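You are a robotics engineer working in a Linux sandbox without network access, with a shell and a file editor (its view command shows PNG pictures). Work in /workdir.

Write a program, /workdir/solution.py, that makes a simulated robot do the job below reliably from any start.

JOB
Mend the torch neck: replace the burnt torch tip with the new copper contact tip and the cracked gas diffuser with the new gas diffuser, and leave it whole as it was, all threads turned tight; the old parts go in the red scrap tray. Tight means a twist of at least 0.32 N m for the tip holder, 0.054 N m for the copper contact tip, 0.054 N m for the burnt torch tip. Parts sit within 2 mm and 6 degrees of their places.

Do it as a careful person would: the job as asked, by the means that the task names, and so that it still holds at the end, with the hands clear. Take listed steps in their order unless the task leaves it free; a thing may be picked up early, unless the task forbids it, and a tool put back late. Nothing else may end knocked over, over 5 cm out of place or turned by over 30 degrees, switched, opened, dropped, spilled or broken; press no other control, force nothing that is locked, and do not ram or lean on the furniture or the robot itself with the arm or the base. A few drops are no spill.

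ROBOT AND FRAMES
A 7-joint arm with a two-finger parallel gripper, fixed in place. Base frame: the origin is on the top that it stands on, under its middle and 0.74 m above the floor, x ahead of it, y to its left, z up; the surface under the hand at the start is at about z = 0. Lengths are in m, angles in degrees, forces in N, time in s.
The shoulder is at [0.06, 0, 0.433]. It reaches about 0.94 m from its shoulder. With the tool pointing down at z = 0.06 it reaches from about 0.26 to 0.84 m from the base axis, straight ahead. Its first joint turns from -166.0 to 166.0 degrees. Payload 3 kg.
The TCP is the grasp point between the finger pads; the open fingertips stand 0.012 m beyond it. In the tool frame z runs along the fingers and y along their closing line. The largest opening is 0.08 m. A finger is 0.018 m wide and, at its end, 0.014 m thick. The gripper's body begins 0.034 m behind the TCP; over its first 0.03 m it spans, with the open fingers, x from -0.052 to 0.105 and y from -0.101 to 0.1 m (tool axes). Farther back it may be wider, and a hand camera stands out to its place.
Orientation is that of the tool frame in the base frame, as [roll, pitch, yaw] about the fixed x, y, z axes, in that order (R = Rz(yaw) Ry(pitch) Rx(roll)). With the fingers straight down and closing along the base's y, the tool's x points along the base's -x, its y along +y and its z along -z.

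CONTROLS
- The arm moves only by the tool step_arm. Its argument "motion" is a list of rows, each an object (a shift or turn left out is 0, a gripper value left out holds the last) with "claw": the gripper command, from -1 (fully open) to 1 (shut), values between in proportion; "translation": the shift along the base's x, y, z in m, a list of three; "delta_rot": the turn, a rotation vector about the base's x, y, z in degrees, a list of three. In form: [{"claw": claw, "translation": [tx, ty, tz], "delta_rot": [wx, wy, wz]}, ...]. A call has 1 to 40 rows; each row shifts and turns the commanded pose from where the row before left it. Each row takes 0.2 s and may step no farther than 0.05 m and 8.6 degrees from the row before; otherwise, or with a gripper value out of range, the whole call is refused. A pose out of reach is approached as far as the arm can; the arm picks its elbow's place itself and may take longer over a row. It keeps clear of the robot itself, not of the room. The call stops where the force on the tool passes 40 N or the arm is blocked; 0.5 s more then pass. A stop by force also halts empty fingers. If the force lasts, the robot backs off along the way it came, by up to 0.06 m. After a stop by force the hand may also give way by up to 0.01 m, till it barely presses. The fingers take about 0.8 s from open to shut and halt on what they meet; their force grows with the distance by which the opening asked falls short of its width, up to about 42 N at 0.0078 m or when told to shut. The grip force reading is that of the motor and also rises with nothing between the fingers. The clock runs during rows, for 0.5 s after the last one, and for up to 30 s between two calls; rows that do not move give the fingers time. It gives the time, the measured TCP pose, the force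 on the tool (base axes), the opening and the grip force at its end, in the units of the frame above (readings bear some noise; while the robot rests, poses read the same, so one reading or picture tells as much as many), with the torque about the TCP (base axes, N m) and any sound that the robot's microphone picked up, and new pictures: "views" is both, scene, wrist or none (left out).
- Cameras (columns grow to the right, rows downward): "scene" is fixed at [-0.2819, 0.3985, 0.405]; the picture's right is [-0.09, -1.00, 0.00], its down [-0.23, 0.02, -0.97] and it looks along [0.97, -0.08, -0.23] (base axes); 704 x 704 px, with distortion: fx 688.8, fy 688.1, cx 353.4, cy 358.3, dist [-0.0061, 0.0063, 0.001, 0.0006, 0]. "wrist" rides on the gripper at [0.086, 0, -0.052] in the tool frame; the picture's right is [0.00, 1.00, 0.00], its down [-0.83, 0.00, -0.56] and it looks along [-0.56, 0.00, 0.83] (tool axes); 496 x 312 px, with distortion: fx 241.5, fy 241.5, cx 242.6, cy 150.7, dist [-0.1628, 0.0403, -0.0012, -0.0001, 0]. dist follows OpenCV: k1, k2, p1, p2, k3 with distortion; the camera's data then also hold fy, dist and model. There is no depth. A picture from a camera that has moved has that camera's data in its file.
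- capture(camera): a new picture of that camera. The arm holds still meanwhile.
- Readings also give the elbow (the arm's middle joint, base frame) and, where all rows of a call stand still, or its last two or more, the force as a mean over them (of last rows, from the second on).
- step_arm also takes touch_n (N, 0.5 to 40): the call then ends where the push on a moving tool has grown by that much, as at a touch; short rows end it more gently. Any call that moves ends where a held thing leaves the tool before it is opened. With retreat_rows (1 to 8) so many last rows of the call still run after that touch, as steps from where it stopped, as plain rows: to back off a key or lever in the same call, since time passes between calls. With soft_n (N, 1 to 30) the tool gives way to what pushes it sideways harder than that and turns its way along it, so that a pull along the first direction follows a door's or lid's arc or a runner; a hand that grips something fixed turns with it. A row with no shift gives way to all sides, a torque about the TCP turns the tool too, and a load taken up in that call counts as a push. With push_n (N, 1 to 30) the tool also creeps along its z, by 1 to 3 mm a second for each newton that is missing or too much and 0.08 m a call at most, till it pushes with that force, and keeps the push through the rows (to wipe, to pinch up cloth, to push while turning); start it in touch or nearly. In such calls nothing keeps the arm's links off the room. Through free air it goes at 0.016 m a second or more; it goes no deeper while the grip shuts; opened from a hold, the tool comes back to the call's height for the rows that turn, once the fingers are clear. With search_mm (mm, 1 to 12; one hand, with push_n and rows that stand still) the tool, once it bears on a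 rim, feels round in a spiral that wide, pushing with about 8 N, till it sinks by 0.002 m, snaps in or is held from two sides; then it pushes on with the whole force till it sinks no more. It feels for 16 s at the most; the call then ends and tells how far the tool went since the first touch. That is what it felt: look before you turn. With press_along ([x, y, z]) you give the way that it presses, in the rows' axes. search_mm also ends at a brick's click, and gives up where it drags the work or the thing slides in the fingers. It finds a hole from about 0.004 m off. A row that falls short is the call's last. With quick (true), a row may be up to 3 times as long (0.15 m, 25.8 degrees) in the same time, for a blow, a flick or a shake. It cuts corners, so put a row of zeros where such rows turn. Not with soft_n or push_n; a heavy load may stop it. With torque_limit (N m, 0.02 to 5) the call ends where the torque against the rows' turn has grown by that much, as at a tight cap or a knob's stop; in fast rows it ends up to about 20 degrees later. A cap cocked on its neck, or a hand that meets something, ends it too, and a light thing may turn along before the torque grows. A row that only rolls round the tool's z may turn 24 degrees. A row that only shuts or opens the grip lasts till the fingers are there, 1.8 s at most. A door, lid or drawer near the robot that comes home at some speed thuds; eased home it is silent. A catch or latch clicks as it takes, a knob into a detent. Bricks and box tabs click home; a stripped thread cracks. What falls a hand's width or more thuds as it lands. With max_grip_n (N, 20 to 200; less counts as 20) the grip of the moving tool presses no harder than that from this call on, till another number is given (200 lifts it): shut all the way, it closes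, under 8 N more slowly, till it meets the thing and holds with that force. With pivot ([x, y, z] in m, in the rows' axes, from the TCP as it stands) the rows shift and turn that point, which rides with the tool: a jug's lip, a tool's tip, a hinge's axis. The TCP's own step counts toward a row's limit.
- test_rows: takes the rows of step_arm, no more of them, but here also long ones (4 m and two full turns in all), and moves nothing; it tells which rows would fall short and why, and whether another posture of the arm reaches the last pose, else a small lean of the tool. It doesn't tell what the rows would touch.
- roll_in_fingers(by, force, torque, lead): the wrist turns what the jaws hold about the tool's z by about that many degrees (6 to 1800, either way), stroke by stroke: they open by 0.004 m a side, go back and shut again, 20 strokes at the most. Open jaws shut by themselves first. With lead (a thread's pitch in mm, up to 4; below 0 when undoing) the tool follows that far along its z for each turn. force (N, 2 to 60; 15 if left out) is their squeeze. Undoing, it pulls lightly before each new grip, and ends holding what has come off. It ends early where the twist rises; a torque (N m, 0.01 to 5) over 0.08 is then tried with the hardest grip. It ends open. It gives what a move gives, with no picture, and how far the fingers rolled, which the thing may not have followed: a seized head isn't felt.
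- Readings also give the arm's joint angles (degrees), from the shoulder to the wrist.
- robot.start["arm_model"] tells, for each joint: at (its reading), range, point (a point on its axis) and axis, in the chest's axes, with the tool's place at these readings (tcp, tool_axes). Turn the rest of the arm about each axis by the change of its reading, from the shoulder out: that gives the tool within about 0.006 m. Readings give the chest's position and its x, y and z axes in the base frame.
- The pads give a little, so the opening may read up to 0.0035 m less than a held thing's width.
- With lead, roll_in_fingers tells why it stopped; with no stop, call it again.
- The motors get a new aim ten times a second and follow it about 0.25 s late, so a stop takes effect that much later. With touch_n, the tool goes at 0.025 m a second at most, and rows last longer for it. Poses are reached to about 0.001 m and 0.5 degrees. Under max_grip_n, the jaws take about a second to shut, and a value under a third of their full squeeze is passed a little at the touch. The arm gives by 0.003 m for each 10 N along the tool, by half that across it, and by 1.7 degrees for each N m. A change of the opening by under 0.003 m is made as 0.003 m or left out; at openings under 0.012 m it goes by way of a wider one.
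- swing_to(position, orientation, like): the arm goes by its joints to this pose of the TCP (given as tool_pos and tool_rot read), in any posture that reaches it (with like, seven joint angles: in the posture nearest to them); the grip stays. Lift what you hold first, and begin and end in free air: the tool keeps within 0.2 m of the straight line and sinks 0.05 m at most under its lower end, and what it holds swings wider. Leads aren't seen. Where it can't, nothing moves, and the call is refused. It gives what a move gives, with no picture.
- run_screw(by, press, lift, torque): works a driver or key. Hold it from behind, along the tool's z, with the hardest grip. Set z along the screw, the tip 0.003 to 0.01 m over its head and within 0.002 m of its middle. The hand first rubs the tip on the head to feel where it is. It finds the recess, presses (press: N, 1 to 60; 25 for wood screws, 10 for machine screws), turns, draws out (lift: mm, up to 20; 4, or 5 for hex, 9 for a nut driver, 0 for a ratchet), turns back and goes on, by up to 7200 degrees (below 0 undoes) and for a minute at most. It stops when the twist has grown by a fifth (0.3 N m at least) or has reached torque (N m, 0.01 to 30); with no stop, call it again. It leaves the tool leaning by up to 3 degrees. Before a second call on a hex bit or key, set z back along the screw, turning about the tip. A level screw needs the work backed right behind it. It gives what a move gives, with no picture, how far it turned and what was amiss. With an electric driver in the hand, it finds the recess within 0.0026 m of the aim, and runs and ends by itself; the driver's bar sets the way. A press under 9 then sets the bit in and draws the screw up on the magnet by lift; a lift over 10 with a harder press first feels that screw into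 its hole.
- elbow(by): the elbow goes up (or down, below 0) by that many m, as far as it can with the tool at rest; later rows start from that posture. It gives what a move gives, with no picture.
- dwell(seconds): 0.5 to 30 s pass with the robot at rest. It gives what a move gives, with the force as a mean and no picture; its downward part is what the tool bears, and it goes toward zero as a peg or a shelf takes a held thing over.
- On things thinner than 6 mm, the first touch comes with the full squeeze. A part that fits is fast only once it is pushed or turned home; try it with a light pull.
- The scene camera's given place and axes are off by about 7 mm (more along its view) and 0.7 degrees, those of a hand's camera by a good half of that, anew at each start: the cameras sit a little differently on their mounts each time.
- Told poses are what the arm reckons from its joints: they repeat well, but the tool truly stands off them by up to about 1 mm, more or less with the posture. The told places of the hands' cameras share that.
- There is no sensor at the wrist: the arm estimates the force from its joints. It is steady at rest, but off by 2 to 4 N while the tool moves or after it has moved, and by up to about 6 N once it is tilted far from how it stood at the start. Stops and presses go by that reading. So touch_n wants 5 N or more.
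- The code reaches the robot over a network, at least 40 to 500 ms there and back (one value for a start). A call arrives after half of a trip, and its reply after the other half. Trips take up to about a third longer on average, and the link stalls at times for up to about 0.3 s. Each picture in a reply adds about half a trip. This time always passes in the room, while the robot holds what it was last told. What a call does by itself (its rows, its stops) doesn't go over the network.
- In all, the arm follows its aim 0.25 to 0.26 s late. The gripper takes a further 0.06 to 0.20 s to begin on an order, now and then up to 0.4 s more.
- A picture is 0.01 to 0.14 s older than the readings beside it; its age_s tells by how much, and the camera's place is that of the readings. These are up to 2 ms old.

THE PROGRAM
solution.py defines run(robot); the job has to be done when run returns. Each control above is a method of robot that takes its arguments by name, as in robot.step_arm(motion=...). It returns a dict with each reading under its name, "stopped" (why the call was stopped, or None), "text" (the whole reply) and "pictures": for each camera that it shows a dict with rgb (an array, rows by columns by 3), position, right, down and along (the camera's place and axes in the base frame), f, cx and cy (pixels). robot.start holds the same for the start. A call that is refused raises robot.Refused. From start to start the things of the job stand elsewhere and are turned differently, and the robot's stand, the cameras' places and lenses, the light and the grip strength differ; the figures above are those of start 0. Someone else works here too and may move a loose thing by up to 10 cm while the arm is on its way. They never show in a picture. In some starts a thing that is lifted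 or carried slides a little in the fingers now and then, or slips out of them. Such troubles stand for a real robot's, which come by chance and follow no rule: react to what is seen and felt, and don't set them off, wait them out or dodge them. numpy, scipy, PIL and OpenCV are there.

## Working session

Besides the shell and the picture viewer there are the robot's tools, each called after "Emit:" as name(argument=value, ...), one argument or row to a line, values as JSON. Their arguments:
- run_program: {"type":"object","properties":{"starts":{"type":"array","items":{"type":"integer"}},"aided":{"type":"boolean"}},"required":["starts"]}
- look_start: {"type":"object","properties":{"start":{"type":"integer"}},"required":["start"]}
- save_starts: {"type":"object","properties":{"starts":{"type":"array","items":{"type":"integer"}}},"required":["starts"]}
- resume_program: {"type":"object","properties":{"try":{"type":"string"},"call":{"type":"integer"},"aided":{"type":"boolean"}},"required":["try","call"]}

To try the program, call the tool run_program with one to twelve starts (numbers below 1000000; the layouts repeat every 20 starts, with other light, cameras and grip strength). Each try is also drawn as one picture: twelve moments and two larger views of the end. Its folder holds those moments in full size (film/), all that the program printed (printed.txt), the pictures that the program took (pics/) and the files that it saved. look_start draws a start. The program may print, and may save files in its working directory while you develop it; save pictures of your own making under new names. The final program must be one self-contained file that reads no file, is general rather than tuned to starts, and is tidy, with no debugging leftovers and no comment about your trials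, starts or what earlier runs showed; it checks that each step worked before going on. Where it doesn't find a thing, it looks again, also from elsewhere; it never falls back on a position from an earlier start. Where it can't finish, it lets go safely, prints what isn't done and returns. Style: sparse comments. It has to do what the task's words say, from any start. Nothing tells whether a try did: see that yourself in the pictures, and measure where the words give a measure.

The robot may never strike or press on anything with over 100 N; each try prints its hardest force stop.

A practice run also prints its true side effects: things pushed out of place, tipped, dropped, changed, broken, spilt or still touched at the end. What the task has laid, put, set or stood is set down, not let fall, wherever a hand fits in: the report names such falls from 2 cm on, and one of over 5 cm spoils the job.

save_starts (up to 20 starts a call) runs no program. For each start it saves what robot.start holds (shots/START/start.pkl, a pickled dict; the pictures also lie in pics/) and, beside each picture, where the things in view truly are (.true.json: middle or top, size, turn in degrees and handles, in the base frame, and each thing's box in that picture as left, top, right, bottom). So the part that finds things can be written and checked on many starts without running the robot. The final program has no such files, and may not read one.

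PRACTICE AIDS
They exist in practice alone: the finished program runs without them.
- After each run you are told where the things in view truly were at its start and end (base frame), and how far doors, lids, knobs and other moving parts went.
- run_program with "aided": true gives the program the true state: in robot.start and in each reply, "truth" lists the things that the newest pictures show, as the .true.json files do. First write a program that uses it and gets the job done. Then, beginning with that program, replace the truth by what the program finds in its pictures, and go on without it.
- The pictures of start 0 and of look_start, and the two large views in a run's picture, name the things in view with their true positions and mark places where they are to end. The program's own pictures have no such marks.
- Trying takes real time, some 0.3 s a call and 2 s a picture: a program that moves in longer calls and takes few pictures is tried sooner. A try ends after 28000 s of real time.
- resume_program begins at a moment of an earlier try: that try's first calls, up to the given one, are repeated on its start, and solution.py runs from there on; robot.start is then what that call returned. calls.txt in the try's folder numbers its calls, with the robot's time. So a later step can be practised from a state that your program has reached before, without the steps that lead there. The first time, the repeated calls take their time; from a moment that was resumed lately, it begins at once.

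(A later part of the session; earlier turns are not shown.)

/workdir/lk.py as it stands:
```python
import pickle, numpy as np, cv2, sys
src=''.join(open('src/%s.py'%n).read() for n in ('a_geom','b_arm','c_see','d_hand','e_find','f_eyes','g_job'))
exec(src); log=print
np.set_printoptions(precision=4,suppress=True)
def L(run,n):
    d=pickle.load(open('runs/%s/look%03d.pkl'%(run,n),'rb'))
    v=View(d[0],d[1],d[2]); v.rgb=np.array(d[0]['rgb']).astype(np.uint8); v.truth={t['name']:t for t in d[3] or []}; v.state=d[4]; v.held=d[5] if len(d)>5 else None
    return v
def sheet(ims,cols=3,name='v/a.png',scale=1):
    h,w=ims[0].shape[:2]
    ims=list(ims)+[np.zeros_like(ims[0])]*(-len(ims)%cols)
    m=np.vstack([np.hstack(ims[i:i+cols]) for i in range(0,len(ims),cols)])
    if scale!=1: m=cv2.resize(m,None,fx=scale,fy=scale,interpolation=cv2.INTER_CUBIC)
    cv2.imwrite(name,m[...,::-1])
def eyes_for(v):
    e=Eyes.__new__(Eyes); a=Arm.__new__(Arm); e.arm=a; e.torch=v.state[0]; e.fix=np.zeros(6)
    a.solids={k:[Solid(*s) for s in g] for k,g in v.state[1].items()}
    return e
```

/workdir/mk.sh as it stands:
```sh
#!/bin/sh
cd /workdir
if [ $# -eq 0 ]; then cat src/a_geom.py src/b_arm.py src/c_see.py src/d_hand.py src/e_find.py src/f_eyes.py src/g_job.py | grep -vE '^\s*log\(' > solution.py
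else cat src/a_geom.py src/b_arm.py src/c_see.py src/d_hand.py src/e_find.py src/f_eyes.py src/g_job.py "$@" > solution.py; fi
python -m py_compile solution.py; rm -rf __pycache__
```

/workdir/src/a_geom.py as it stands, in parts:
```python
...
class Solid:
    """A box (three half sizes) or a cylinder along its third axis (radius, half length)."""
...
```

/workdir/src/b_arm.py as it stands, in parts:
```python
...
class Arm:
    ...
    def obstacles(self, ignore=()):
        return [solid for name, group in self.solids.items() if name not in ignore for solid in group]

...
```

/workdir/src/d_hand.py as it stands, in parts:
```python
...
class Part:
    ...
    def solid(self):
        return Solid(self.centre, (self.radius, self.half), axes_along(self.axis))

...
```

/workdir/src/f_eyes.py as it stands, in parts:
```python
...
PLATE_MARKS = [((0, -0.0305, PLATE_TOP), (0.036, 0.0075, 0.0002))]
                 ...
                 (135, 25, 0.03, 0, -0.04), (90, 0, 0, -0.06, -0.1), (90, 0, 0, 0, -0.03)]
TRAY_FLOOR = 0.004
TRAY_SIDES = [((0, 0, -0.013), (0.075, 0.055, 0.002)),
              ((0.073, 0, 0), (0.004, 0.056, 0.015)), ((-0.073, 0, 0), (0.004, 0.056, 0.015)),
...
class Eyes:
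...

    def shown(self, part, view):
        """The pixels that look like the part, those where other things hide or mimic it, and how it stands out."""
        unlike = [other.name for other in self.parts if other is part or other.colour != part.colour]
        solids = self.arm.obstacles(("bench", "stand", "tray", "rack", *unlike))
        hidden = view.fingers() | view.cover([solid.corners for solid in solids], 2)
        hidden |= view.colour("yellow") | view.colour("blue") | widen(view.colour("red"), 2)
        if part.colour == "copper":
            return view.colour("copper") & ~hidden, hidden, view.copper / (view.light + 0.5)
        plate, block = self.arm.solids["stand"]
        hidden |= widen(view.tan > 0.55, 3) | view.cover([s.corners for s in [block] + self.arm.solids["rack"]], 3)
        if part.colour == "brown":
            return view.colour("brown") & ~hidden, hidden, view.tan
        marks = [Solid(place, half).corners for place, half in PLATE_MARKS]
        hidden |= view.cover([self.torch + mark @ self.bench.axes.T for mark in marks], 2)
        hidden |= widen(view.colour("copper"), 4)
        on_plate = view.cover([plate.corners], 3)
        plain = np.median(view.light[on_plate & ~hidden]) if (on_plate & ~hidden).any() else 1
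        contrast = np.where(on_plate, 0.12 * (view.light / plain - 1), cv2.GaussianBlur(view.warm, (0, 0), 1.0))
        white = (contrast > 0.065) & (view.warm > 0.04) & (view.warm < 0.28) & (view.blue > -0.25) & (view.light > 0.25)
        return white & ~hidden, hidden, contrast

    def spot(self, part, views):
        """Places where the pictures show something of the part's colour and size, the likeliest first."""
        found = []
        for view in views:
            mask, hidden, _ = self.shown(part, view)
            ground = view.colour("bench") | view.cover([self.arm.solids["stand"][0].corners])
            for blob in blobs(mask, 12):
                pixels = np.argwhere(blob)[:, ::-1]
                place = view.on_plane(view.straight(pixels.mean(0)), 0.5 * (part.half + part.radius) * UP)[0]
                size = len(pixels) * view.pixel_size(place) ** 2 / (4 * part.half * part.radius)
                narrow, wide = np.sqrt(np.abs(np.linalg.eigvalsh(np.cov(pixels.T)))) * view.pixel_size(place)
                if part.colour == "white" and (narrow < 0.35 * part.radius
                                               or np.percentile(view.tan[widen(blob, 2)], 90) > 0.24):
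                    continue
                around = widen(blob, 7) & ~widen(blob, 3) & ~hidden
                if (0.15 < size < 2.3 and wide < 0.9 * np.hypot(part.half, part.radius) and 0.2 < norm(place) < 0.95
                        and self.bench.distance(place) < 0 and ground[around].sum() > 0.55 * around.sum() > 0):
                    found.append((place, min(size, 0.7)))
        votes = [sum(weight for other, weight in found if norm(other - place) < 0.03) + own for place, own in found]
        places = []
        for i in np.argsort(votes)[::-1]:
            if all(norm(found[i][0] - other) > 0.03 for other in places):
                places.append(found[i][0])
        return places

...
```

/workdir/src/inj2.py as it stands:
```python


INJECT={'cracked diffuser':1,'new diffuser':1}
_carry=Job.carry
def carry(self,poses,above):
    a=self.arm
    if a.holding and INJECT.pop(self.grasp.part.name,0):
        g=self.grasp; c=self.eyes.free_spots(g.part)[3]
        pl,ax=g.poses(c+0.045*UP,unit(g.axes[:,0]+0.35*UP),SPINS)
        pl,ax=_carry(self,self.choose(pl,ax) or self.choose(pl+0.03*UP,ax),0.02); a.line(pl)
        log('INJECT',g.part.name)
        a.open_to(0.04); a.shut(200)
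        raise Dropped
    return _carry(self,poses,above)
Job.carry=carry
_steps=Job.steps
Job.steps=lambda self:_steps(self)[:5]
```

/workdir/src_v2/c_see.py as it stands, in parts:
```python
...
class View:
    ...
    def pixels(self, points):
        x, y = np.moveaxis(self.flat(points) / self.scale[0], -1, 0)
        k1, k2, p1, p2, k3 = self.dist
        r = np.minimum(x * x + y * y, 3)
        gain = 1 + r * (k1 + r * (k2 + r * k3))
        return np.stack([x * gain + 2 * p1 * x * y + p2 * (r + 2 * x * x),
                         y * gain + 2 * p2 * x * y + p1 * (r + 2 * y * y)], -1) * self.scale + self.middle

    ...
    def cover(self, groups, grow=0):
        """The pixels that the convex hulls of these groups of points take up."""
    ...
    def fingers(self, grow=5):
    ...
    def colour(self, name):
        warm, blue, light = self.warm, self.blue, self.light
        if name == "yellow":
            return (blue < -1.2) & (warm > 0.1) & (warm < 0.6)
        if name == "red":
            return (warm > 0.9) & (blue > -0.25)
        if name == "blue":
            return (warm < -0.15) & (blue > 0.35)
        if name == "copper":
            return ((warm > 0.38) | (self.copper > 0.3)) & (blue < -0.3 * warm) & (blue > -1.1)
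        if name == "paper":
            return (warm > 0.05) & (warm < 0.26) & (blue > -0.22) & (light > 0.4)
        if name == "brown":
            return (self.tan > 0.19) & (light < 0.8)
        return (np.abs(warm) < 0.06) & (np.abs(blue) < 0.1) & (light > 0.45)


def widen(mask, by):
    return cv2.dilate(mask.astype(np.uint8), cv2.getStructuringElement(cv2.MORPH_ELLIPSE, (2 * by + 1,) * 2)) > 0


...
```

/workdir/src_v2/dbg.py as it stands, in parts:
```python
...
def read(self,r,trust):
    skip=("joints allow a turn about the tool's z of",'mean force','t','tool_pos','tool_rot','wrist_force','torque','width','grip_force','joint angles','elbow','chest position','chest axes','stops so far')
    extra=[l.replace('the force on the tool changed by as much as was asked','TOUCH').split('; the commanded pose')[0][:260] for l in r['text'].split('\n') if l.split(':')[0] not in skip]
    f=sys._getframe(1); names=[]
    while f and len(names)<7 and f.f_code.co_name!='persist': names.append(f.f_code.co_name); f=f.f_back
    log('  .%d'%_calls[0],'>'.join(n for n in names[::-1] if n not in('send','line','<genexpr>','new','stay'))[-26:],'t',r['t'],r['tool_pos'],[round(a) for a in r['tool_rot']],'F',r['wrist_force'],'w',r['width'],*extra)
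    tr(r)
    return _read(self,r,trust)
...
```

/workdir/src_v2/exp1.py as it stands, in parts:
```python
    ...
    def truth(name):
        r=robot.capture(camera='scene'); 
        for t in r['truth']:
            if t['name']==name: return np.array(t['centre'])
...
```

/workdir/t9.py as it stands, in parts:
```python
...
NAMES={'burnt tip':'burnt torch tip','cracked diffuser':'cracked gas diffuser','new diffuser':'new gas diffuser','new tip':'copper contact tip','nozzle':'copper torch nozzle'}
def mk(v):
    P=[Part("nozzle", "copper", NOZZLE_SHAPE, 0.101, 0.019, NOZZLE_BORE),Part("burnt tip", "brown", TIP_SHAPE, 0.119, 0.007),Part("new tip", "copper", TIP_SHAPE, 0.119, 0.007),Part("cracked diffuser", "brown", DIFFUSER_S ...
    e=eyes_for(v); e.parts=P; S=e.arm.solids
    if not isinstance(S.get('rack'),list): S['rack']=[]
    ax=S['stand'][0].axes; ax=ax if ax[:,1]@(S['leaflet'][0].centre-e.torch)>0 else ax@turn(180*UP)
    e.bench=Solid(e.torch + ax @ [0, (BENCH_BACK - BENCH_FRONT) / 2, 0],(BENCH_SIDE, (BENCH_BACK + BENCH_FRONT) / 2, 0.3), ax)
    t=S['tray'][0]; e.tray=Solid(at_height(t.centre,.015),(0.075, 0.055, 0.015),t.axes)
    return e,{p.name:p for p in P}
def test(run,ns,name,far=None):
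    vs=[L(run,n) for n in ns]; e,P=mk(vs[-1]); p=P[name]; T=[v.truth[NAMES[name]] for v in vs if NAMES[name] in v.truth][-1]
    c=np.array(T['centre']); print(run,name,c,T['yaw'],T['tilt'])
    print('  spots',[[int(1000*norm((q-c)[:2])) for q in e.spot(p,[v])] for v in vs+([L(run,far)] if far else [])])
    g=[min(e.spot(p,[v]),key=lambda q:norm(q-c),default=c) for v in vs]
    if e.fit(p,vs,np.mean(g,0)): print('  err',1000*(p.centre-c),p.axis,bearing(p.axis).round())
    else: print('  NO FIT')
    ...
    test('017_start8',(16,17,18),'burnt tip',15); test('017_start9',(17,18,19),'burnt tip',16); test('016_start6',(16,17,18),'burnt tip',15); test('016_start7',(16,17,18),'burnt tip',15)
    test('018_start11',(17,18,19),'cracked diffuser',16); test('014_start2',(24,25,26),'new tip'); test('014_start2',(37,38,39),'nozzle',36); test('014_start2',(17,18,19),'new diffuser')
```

```bash
cd /workdir && ./sm.sh runs/023_start* | sed -E 's/\[[^]]*\]//g'; for r in 45 50 55; do echo; awk '/INJECT/,0' runs/023_start$r/log.txt | grep -E "TRUE (DIF|odif)|measure|> hover|^fit|still|close_on>shut|nudge|INJ" | grep -v inhand | cut -c1-170 | head -30; done
```

```text
023_start45 cal 10 0.24 #remove_n #scrap -900 -620 tray 0.85 #scrap **AGAIN there was no clear way for the hand tray 0.49 tray 0.46 meas/4 st 0.7 tray 1.05 #tighten_ 31T 
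 fit_diff meas/3 st 0.9 **AGAIN there was no clear way for the hand meas/3 st 0.6 m 0.3 a 0.3 f 0.7
023_start50 !swing.10 cal 10 0.30 #remove_n #scrap -900 -610 tray 0.86 #scrap **AGAIN there was no clear way for the hand tray 0.43 tray 0.43 meas/4 st None meas/4 st 0.4 tray 1.03 #tighten_ 42T 
 fit_diff meas/3 st 1.0 **AGAIN there was no clear way for the hand meas/3 st 1.1 m 0.4 a 0.4 f 0.6
023_start55 cal 10 0.25 #remove_n #scrap -900 -580 tray 0.92 #scrap **AGAIN there was no clear way for the hand tray 0.44 tray 0.45 meas-NO/2 meas-NO/4 meas/5 st None meas-NO/2 meas-NO/3 meas/4 st 0.2 tray 1.04 #tighten_ 2T 
 fit_diff meas/3 st 1.1 **AGAIN there was no clear way for the hand meas/3 st 0.2 m 20.7 a 0.3 f 1.0
```

```bash
cd /workdir && awk '/AGAIN/,/tighten_holder/' runs/023_start55/log.txt | grep -E "^  look|measure|^fit|TRUE odif" | grep -v inhand| cut -c1-150 | sed -E 's/(look [0-9]+).*/\1/' | head -44; cat > t15.py <<'EOF'
from t9 import *
run,name=sys.argv[1:3]; ims=[]
for n in map(int,sys.argv[3:]):
    v=L(run,n); e,P=mk(v); m,h,c=e.shown(P[name],v); im=v.rgb.copy(); edge=m&~(cv2.erode(m.astype(np.uint8),np.ones((3,3)))>0); im[edge]=(255,0,255); im[h]//=2
    cv2.putText(im,str(n),(3,16),0,.6,(255,255,0),2); ims.append(im)
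sheet(ims)
EOF
python t15.py 023_start55 'cracked diffuser' 19 20 22 23 24 25
```

```text
     TRUE odif [0.487, 0.413, 0.01] yaw -55.0 tilt 0
  look 17
  look 18
  look 19
  look 20
 > measure cracked diffuser False [0.4868 0.414  0.0093] [0.0063 0.0001 1.    ] end True 9.5s
  look 21
  look 22
  look 23
  look 24
 > measure cracked diffuser False [0.4868 0.414  0.0093] [0.0063 0.0001 1.    ] end True 8.4s
  look 25
  look 26
  look 27
  look 28
fit [0.4853 0.4147 0.0126] [-0.6768  0.2179 -0.7032] 1.2557 resting [0.4866 0.4152 0.0095] [ 0.  0. -1.] 1.1967
  look 29
fit [0.4866 0.4145 0.0144] [ 0.0124 -0.8477 -0.5304] 1.2289 resting [0.4867 0.4144 0.0105] [-0.2643 -0.9644  0.    ] 1.3199
 > measure cracked diffuser True [0.4867 0.4144 0.0105] [-0.2643 -0.9644  0.    ] end True 25.1s
  look 30
  look 31
  look 32
 > measure cracked diffuser False [0.4867 0.4144 0.0105] [-0.2643 -0.9644  0.    ] end True 7.9s
  look 33
  look 34
  look 35
 > measure cracked diffuser False [0.4867 0.4144 0.0105] [-0.2643 -0.9644  0.    ] end True 9.5s
  look 36
  look 37
  look 38
  look 39
fit [0.486  0.4145 0.01  ] [0.2013 0.0607 0.9776] 1.0986 resting [0.4868 0.4148 0.0095] [0. 0. 1.] 1.0834
 > measure cracked diffuser True [0.4868 0.4148 0.0095] [0. 0. 1.] end True 19.2s
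  look 40
     TRUE odif [0.487, 0.414, 0.01] yaw -55.0 tilt 0
  look 41
     TRUE odif [0.712, 0.402, 0.014] yaw -125.0 tilt 0
  look 42
  look 47
  look 48
  look 49
 > measure new diffuser True [0.4875 0.4158 0.0095] [0. 0. 1.] end True 13.5s
  look 50
```

View /workdir/v/a.png

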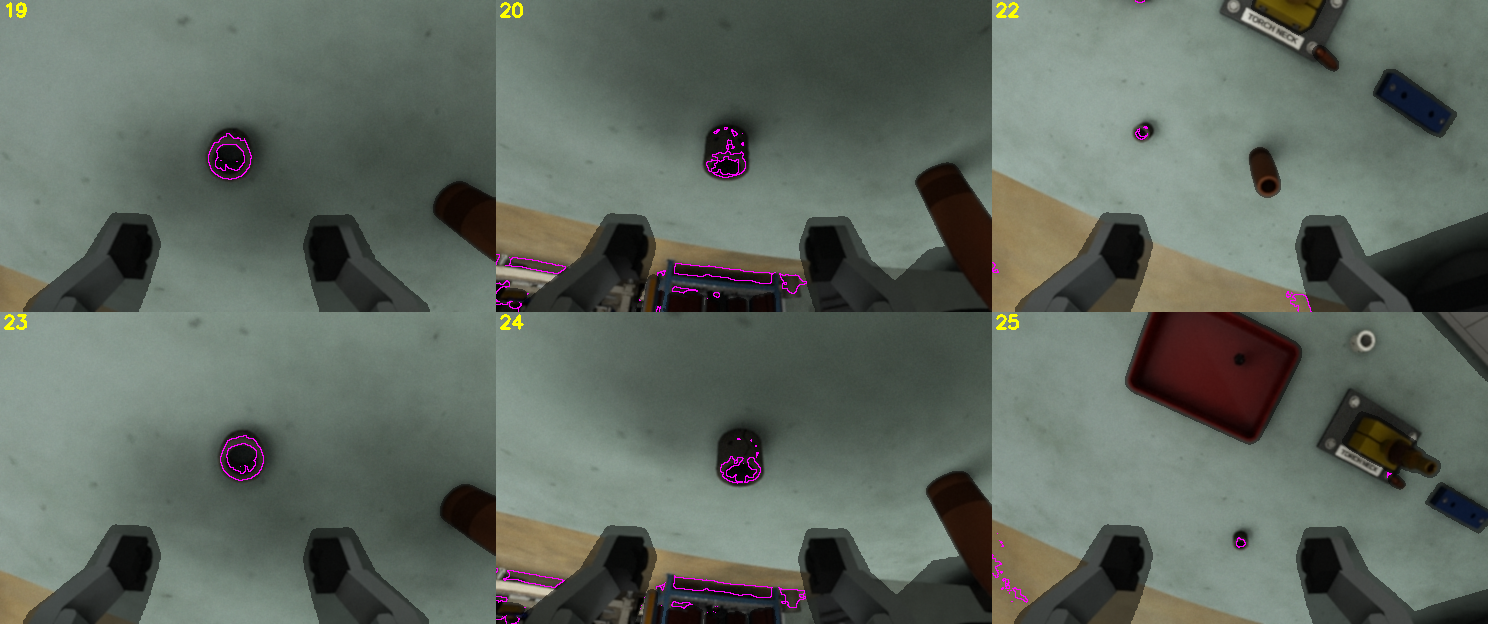

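```bash
cd /workdir && cat > t16.py <<'EOF'
from t9 import *
C=[('023_start55',20,'cracked diffuser'),('023_start55',24,'cracked diffuser'),('023_start55',19,'cracked diffuser'),('023_start55',25,'cracked diffuser'),('017_start9',17,'burnt tip'),('017_start9',18,'burnt tip'),('017_start8',16,'burnt tip'),('017_start8',17,'burnt tip'),('016_start6',17,'burnt tip'),('018_start11',18,'cracked diffuser')]
rows=[[],[],[],[]]
for run,n,name in C:
    v=L(run,n); c=tuple(map(float,v.pixels(np.array(v.truth[NAMES[name]]['centre']))))
    bg=cv2.medianBlur(np.clip(v.light*128,0,255).astype(np.uint8),91)/128
    dark=np.clip(0.8-v.light/(bg+.01),0,1)
    sc=v.tan+0.45*dark
    g=lambda a:np.dstack([np.clip(a*255,0,255).astype(np.uint8)]*3)
    im=v.rgb.copy(); m=(sc>.2)&(v.light<.8); im[m&~(cv2.erode(m.astype(np.uint8),np.ones((3,3)))>0)]=(255,0,255)
    for r,a in zip(rows,(v.rgb,g(v.tan*2.5),g(dark*1.6),im)): r.append(cv2.resize(cv2.getRectSubPix(a,(100,100),c),None,fx=1.5,fy=1.5))
sheet(sum(rows,[]),len(C))
EOF
python t16.py
```

```text
(no output)
```

View /workdir/v/a.png

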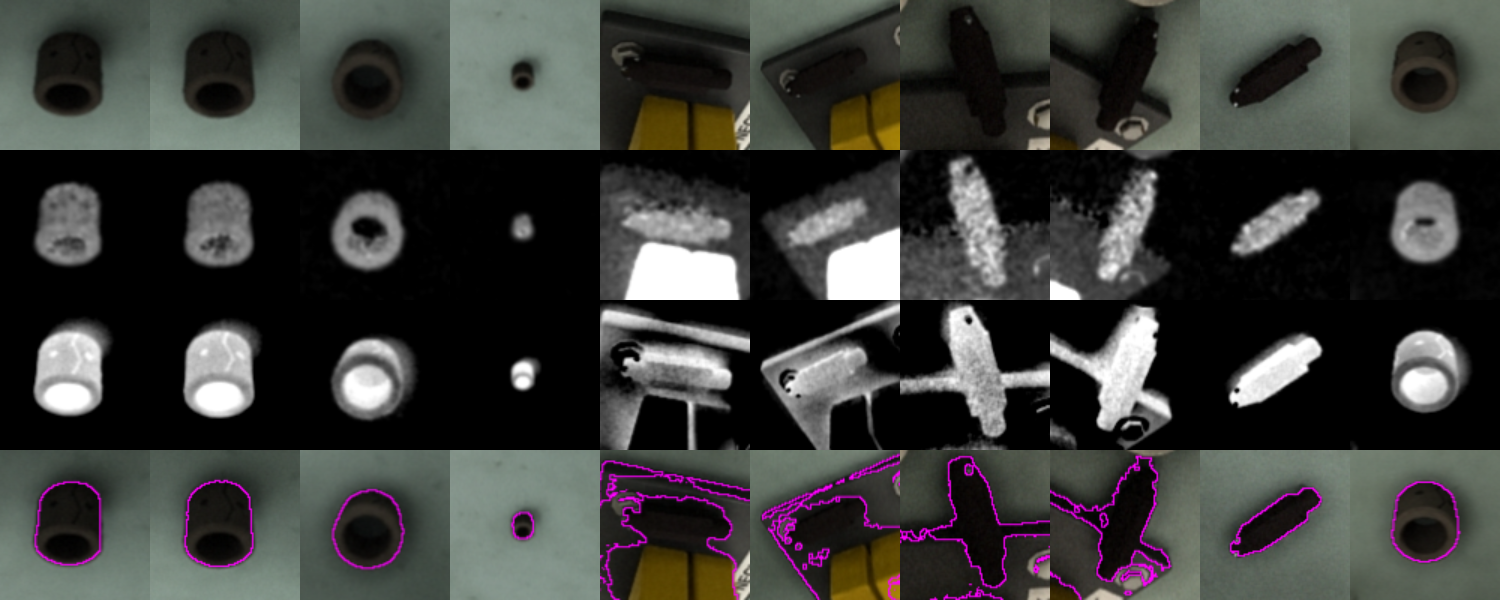

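```bash
cd /workdir && python - <<'EOF'
p='src/f_eyes.py'; s=open(p).read()
a=s.index("    def shown("); b=s.index("    def spot(")
s=s[:a]+'''    def shown(self, part, view):
        """The pixels that look like the part, those where other things hide or mimic it, and how it stands out."""
        unlike = [other.name for other in self.parts if other is part or other.colour not in MIMICS[part.colour]]
        solids = self.arm.obstacles(("bench", "stand", "tray", "rack", *unlike))
        hidden = view.fingers() | view.cover([solid.corners for solid in solids], 2)
        hidden |= view.colour("yellow") | view.colour("blue") | widen(view.colour("red"), 2)
        if part.colour == "copper":
            return view.colour("copper") & ~hidden, hidden, view.copper / (view.light + 0.5)
        plate, block = self.arm.solids["stand"]
        hidden |= widen(view.tan > 0.55, 3) | view.cover([s.corners for s in [block] + self.arm.solids["rack"]], 3)
        on_plate = view.cover([plate.corners], 3)
        if part.colour == "brown":
            return (view.tan > np.where(on_plate, 0.19, 0.11)) & (view.light < 0.75) & ~hidden, hidden, view.tan
        marks = [Solid(place, half).corners for place, half in PLATE_MARKS]
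        hidden |= view.cover([self.torch + mark @ self.bench.axes.T for mark in marks], 2)
        hidden |= widen(view.colour("copper"), 4)
        plain = np.median(view.light[on_plate & ~hidden]) if (on_plate & ~hidden).any() else 1
        contrast = np.where(on_plate, 0.12 * (view.light / plain - 1), cv2.GaussianBlur(view.warm, (0, 0), 1.0))
        white = (contrast > 0.065) & (view.warm > 0.04) & (view.warm < 0.28) & (view.blue > -0.25) & (view.light > 0.25)
        return white & ~hidden, hidden, contrast

'''+s[b:]
s=s.replace('''            ground = view.colour("bench") | view.cover(''','''            ground = (np.abs(view.tan) < 0.07) & (view.light > 0.2) | view.cover(''')
s=s.replace('TRAY_FLOOR = 0.004\n','MIMICS = {"copper": ["copper"], "brown": ["brown", "white"], "white": ["white", "brown"]}\nTRAY_FLOOR = 0.004\n')
open(p,'w').write(s)
p='src/c_see.py'; s=open(p).read()
s=s.replace('''        if name == "brown":
            return (self.tan > 0.19) & (light < 0.8)
''','')
open(p,'w').write(s)
s=open('t9.py').read()
s=s.replace("test('014_start2',(17,18,19),'new diffuser')","test('014_start2',(17,18,19),'new diffuser'); test('023_start55',(19,20,24),'cracked diffuser',25); test('023_start55',(26,27,28),'cracked diffuser',22); test('023_start55',(27,28,29),'cracked diffuser')")
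open('t9.py','w').write(s)
EOF
python t9.py 2>&1 | cut -c1-150; sed -i 's/0.045\*UP/0.09*UP/; s/0.35\*UP/0.5*UP/' src/inj2.py; ./mk.sh src/dbg.py src/inj2.py
```

```text
017_start8 burnt tip [0.372 0.309 0.011] -27.0 115
  spots [[2], [444, 1, 506], [0], [1]]
fit [0.3715 0.31   0.0106] [-0.4555 -0.7722 -0.4429] 0.9034826126819931 resting [0.3721 0.3113 0.0057] [-0.479  -0.8778  0.    ] 1.185316417638361
  err [-0.5134  1.0139 -0.3824] [-0.4555 -0.7722 -0.4429] -121.0
017_start9 burnt tip [0.38  0.537 0.014] 49.0 90
  spots [[1], [0], [1], [0]]
fit [0.3813 0.5371 0.015 ] [-0.7577  0.6515  0.0379] 0.7949699905319539 resting [0.381  0.5371 0.0137] [-0.7605  0.6493  0.    ] 0.8379127603945332
  err [ 1.0177  0.1246 -0.3   ] [-0.7605  0.6493  0.    ] 140.0
016_start6 burnt tip [0.503 0.38  0.006] -142.0 90
  spots [[4], [4], [4], [1]]
fit [0.5029 0.3795 0.0056] [ 0.6291 -0.7771 -0.0188] 0.49812961830719726 resting [0.5028 0.3795 0.0057] [ 0.625  -0.7806  0.    ] 0.5049727897786531
  err [-0.1585 -0.4796 -0.3   ] [ 0.625  -0.7806  0.    ] -51.0
016_start7 burnt tip [0.452 0.233 0.006] 147.0 90
  spots [[3], [4], [1], [2]]
fit [0.4512 0.2334 0.0065] [0.5484 0.8362 0.0049] 0.5257377365361621 resting [0.4509 0.2333 0.0057] [0.5493 0.8357 0.    ] 0.6665282904799967
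  err [-1.1061  0.3199 -0.3   ] [0.5493 0.8357 0.    ] 57.0
018_start11 cracked diffuser [ 0.411 -0.251  0.01 ] 150.0 0
  spots [[1], [0], [1], [0]]
fit [ 0.4098 -0.2515  0.0099] [-0.0087 -0.0181  0.9998] 0.5670218063995763 resting [ 0.4099 -0.2514  0.0095] [0. 0. 1.] 0.5953067905392647
  err [-1.1264 -0.4178 -0.5   ] [0. 0. 1.] 0.0
014_start2 new tip [0.502 0.455 0.006] 14.0 90
  spots [[3], [7], [5]]
fit [0.5027 0.4539 0.0069] [-0.9681 -0.2503  0.0085] 0.398831394924828 resting [0.5025 0.4545 0.0057] [-0.9696 -0.2447  0.    ] 0.6833733172695817
  err [ 0.4756 -0.5315 -0.3   ] [-0.9696 -0.2447  0.    ] -166.0
014_start2 nozzle [0.382 0.321 0.014] 48.0 90
  spots [[5], [9], [4], [6]]
fit [0.3817 0.3206 0.0133] [-0.7409  0.6716  0.0045] 0.44524811796332836 resting [0.3816 0.3207 0.0135] [-0.7404  0.6722  0.    ] 0.44778614527518457
  err [-0.4241 -0.2711 -0.5   ] [-0.7404  0.6722  0.    ] 138.0
014_start2 new diffuser [0.43  0.607 0.01 ] -55.0 0
  spots [[2], [0], [0]]
  err [ 0.0328 -0.54   -0.5   ] [0. 0. 1.] 0.0
023_start55 cracked diffuser [0.487 0.413 0.01 ] -55.0 0
  spots [[3], [1], [1], [3]]
fit [0.4859 0.4153 0.0085] [-0.0301  0.0262  0.9992] 0.6174859138271979 resting [0.4865 0.4151 0.0095] [0. 0. 1.] 0.8113931568092231
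  err [-0.5279  2.1045 -0.5   ] [0. 0. 1.] 0.0
023_start55 cracked diffuser [0.487 0.413 0.01 ] -55.0 0
  spots [[3], [2], [1], [3, 142]]
fit [0.4867 0.4152 0.0095] [-0.0055  0.0155  0.9999] 0.8157401554116109 resting [0.4867 0.4152 0.0095] [0. 0. 1.] 0.8200805162243201
  err [-0.2762  2.2018 -0.5   ] [0. 0. 1.] 0.0
023_start55 cracked diffuser [0.487 0.413 0.01 ] -55.0 0
  spots [[2], [1], [0]]
fit [0.4872 0.415  0.0098] [0.0045 0.0093 0.9999] 0.7634505135618241 resting [0.4871 0.415  0.0095] [0. 0. 1.] 0.7715302116064243
  err [ 0.1186  1.9893 -0.5   ] [0. 0. 1.] 0.0
```

```bash
cd /workdir && ls && wc -l src/*.py && cat mk.sh && cat sm.sh && ls runs | tail -20
```

```text
base.py
cam.py
col.py
dd.py
dv.py
dz.py
e1.py
fitik.py
fix.pkl
kin.py
lk.py
m1.py
mk.sh
mont.py
pics
runs
shots
sm.sh
solution.py
src
src_v1
src_v2
start0
t1.py
t10.py
t11.py
t12.py
t13.py
t14.py
t15.py
t16.py
t2.py
t3.py
t4.py
t5.py
t6.py
t7.py
t8.py
t9.py
v
  221 src/a_geom.py
  212 src/b_arm.py
  251 src/c_see.py
  160 src/d_hand.py
   60 src/dbg.py
   69 src/e_find.py
   44 src/exp1.py
   28 src/exp2.py
  367 src/f_eyes.py
  417 src/g_job.py
   18 src/inj.py
   17 src/inj2.py
 1864 total
#!/bin/sh
cd /workdir
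if [ $# -eq 0 ]; then cat src/a_geom.py src/b_arm.py src/c_see.py src/d_hand.py src/e_find.py src/f_eyes.py src/g_job.py | grep -vE '^\s*log\(' > solution.py
else cat src/a_geom.py src/b_arm.py src/c_see.py src/d_hand.py src/e_find.py src/f_eyes.py src/g_job.py "$@" > solution.py; fi
python -m py_compile solution.py; rm -rf __pycache__
#!/usr/bin/env python3
# very compact summary of run logs
import sys,re
for d in sys.argv[1:]:
    o=[]; last=None; looks=0
    for l in open(d+'/log.txt'):
        l=l.strip(); w=l.split()
        if l.startswith('look'): looks+=1
        if l.startswith('====='): o.append('\n '+w[1][:8] if w[1].startswith('fit_d') else '#'+w[1][:8])
        elif l.startswith('calibrated'): o.append('cal %s %.2f'%(w[1],float(w[2])))
        elif re.match('DROPPED|AGAIN|INJECT',l): o.append('**'+l)
        elif re.match('mount left|after search|felt|top end',l): o.append('%s %.1f'%(w[0][0],1000*float(w[-1])))
        elif l.startswith('in tray'): o.append('tray %.2f'%float(w[-1]))
        elif l.startswith('> measure'): o.append('meas%s%s/%d'%('' if ' True [' in l else '-NO','?' if 'end False' in l else '',looks))
        elif l.startswith('> still'): o.append('st '+('None' if 'None' in l or 'inf' in l else '%.1f'%(1000*sum(float(x)**2 for x in re.findall(r'-?[\d.]+(?:e-?\d+)?',l.split('[')[1].split(']')[0]))**.5)))
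        elif 'inhand err' in l:
            e=[float(x) for x in re.findall(r'-?[\d.]+',l.split('err')[1])]
            if max(map(abs,e))>2.6 and (last is None or max(abs(a-b) for a,b in zip(e,last))>2): o.append('SLIDE %s %s'%(w[1],e))
            last=e
        if l.startswith(('> ','=====','in tray','.')) and not 'look_at' in l: looks=0
        if l.startswith('.'):
            m=re.search(r'rolled: (-?\d+)',l)
            if m: o.append(m.group(1)+('T' if 'torque asked' in l else ''))
            for k in ('thud','crack','passed its','blocked','nudge>shut','swing','untwist'):
                if k in l: o.append('!'+k+w[0])
    print(d.split('/')[-1],' '.join(o))
020_start16
020_start18
020_start19
020_start6
020_start8
021_start16
021_start19
021_start27
021_start29
021_start30
021_start31
021_start34
021_start6
022_start40
022_start42
022_start47
022_start49
023_start45
023_start50
023_start55
```

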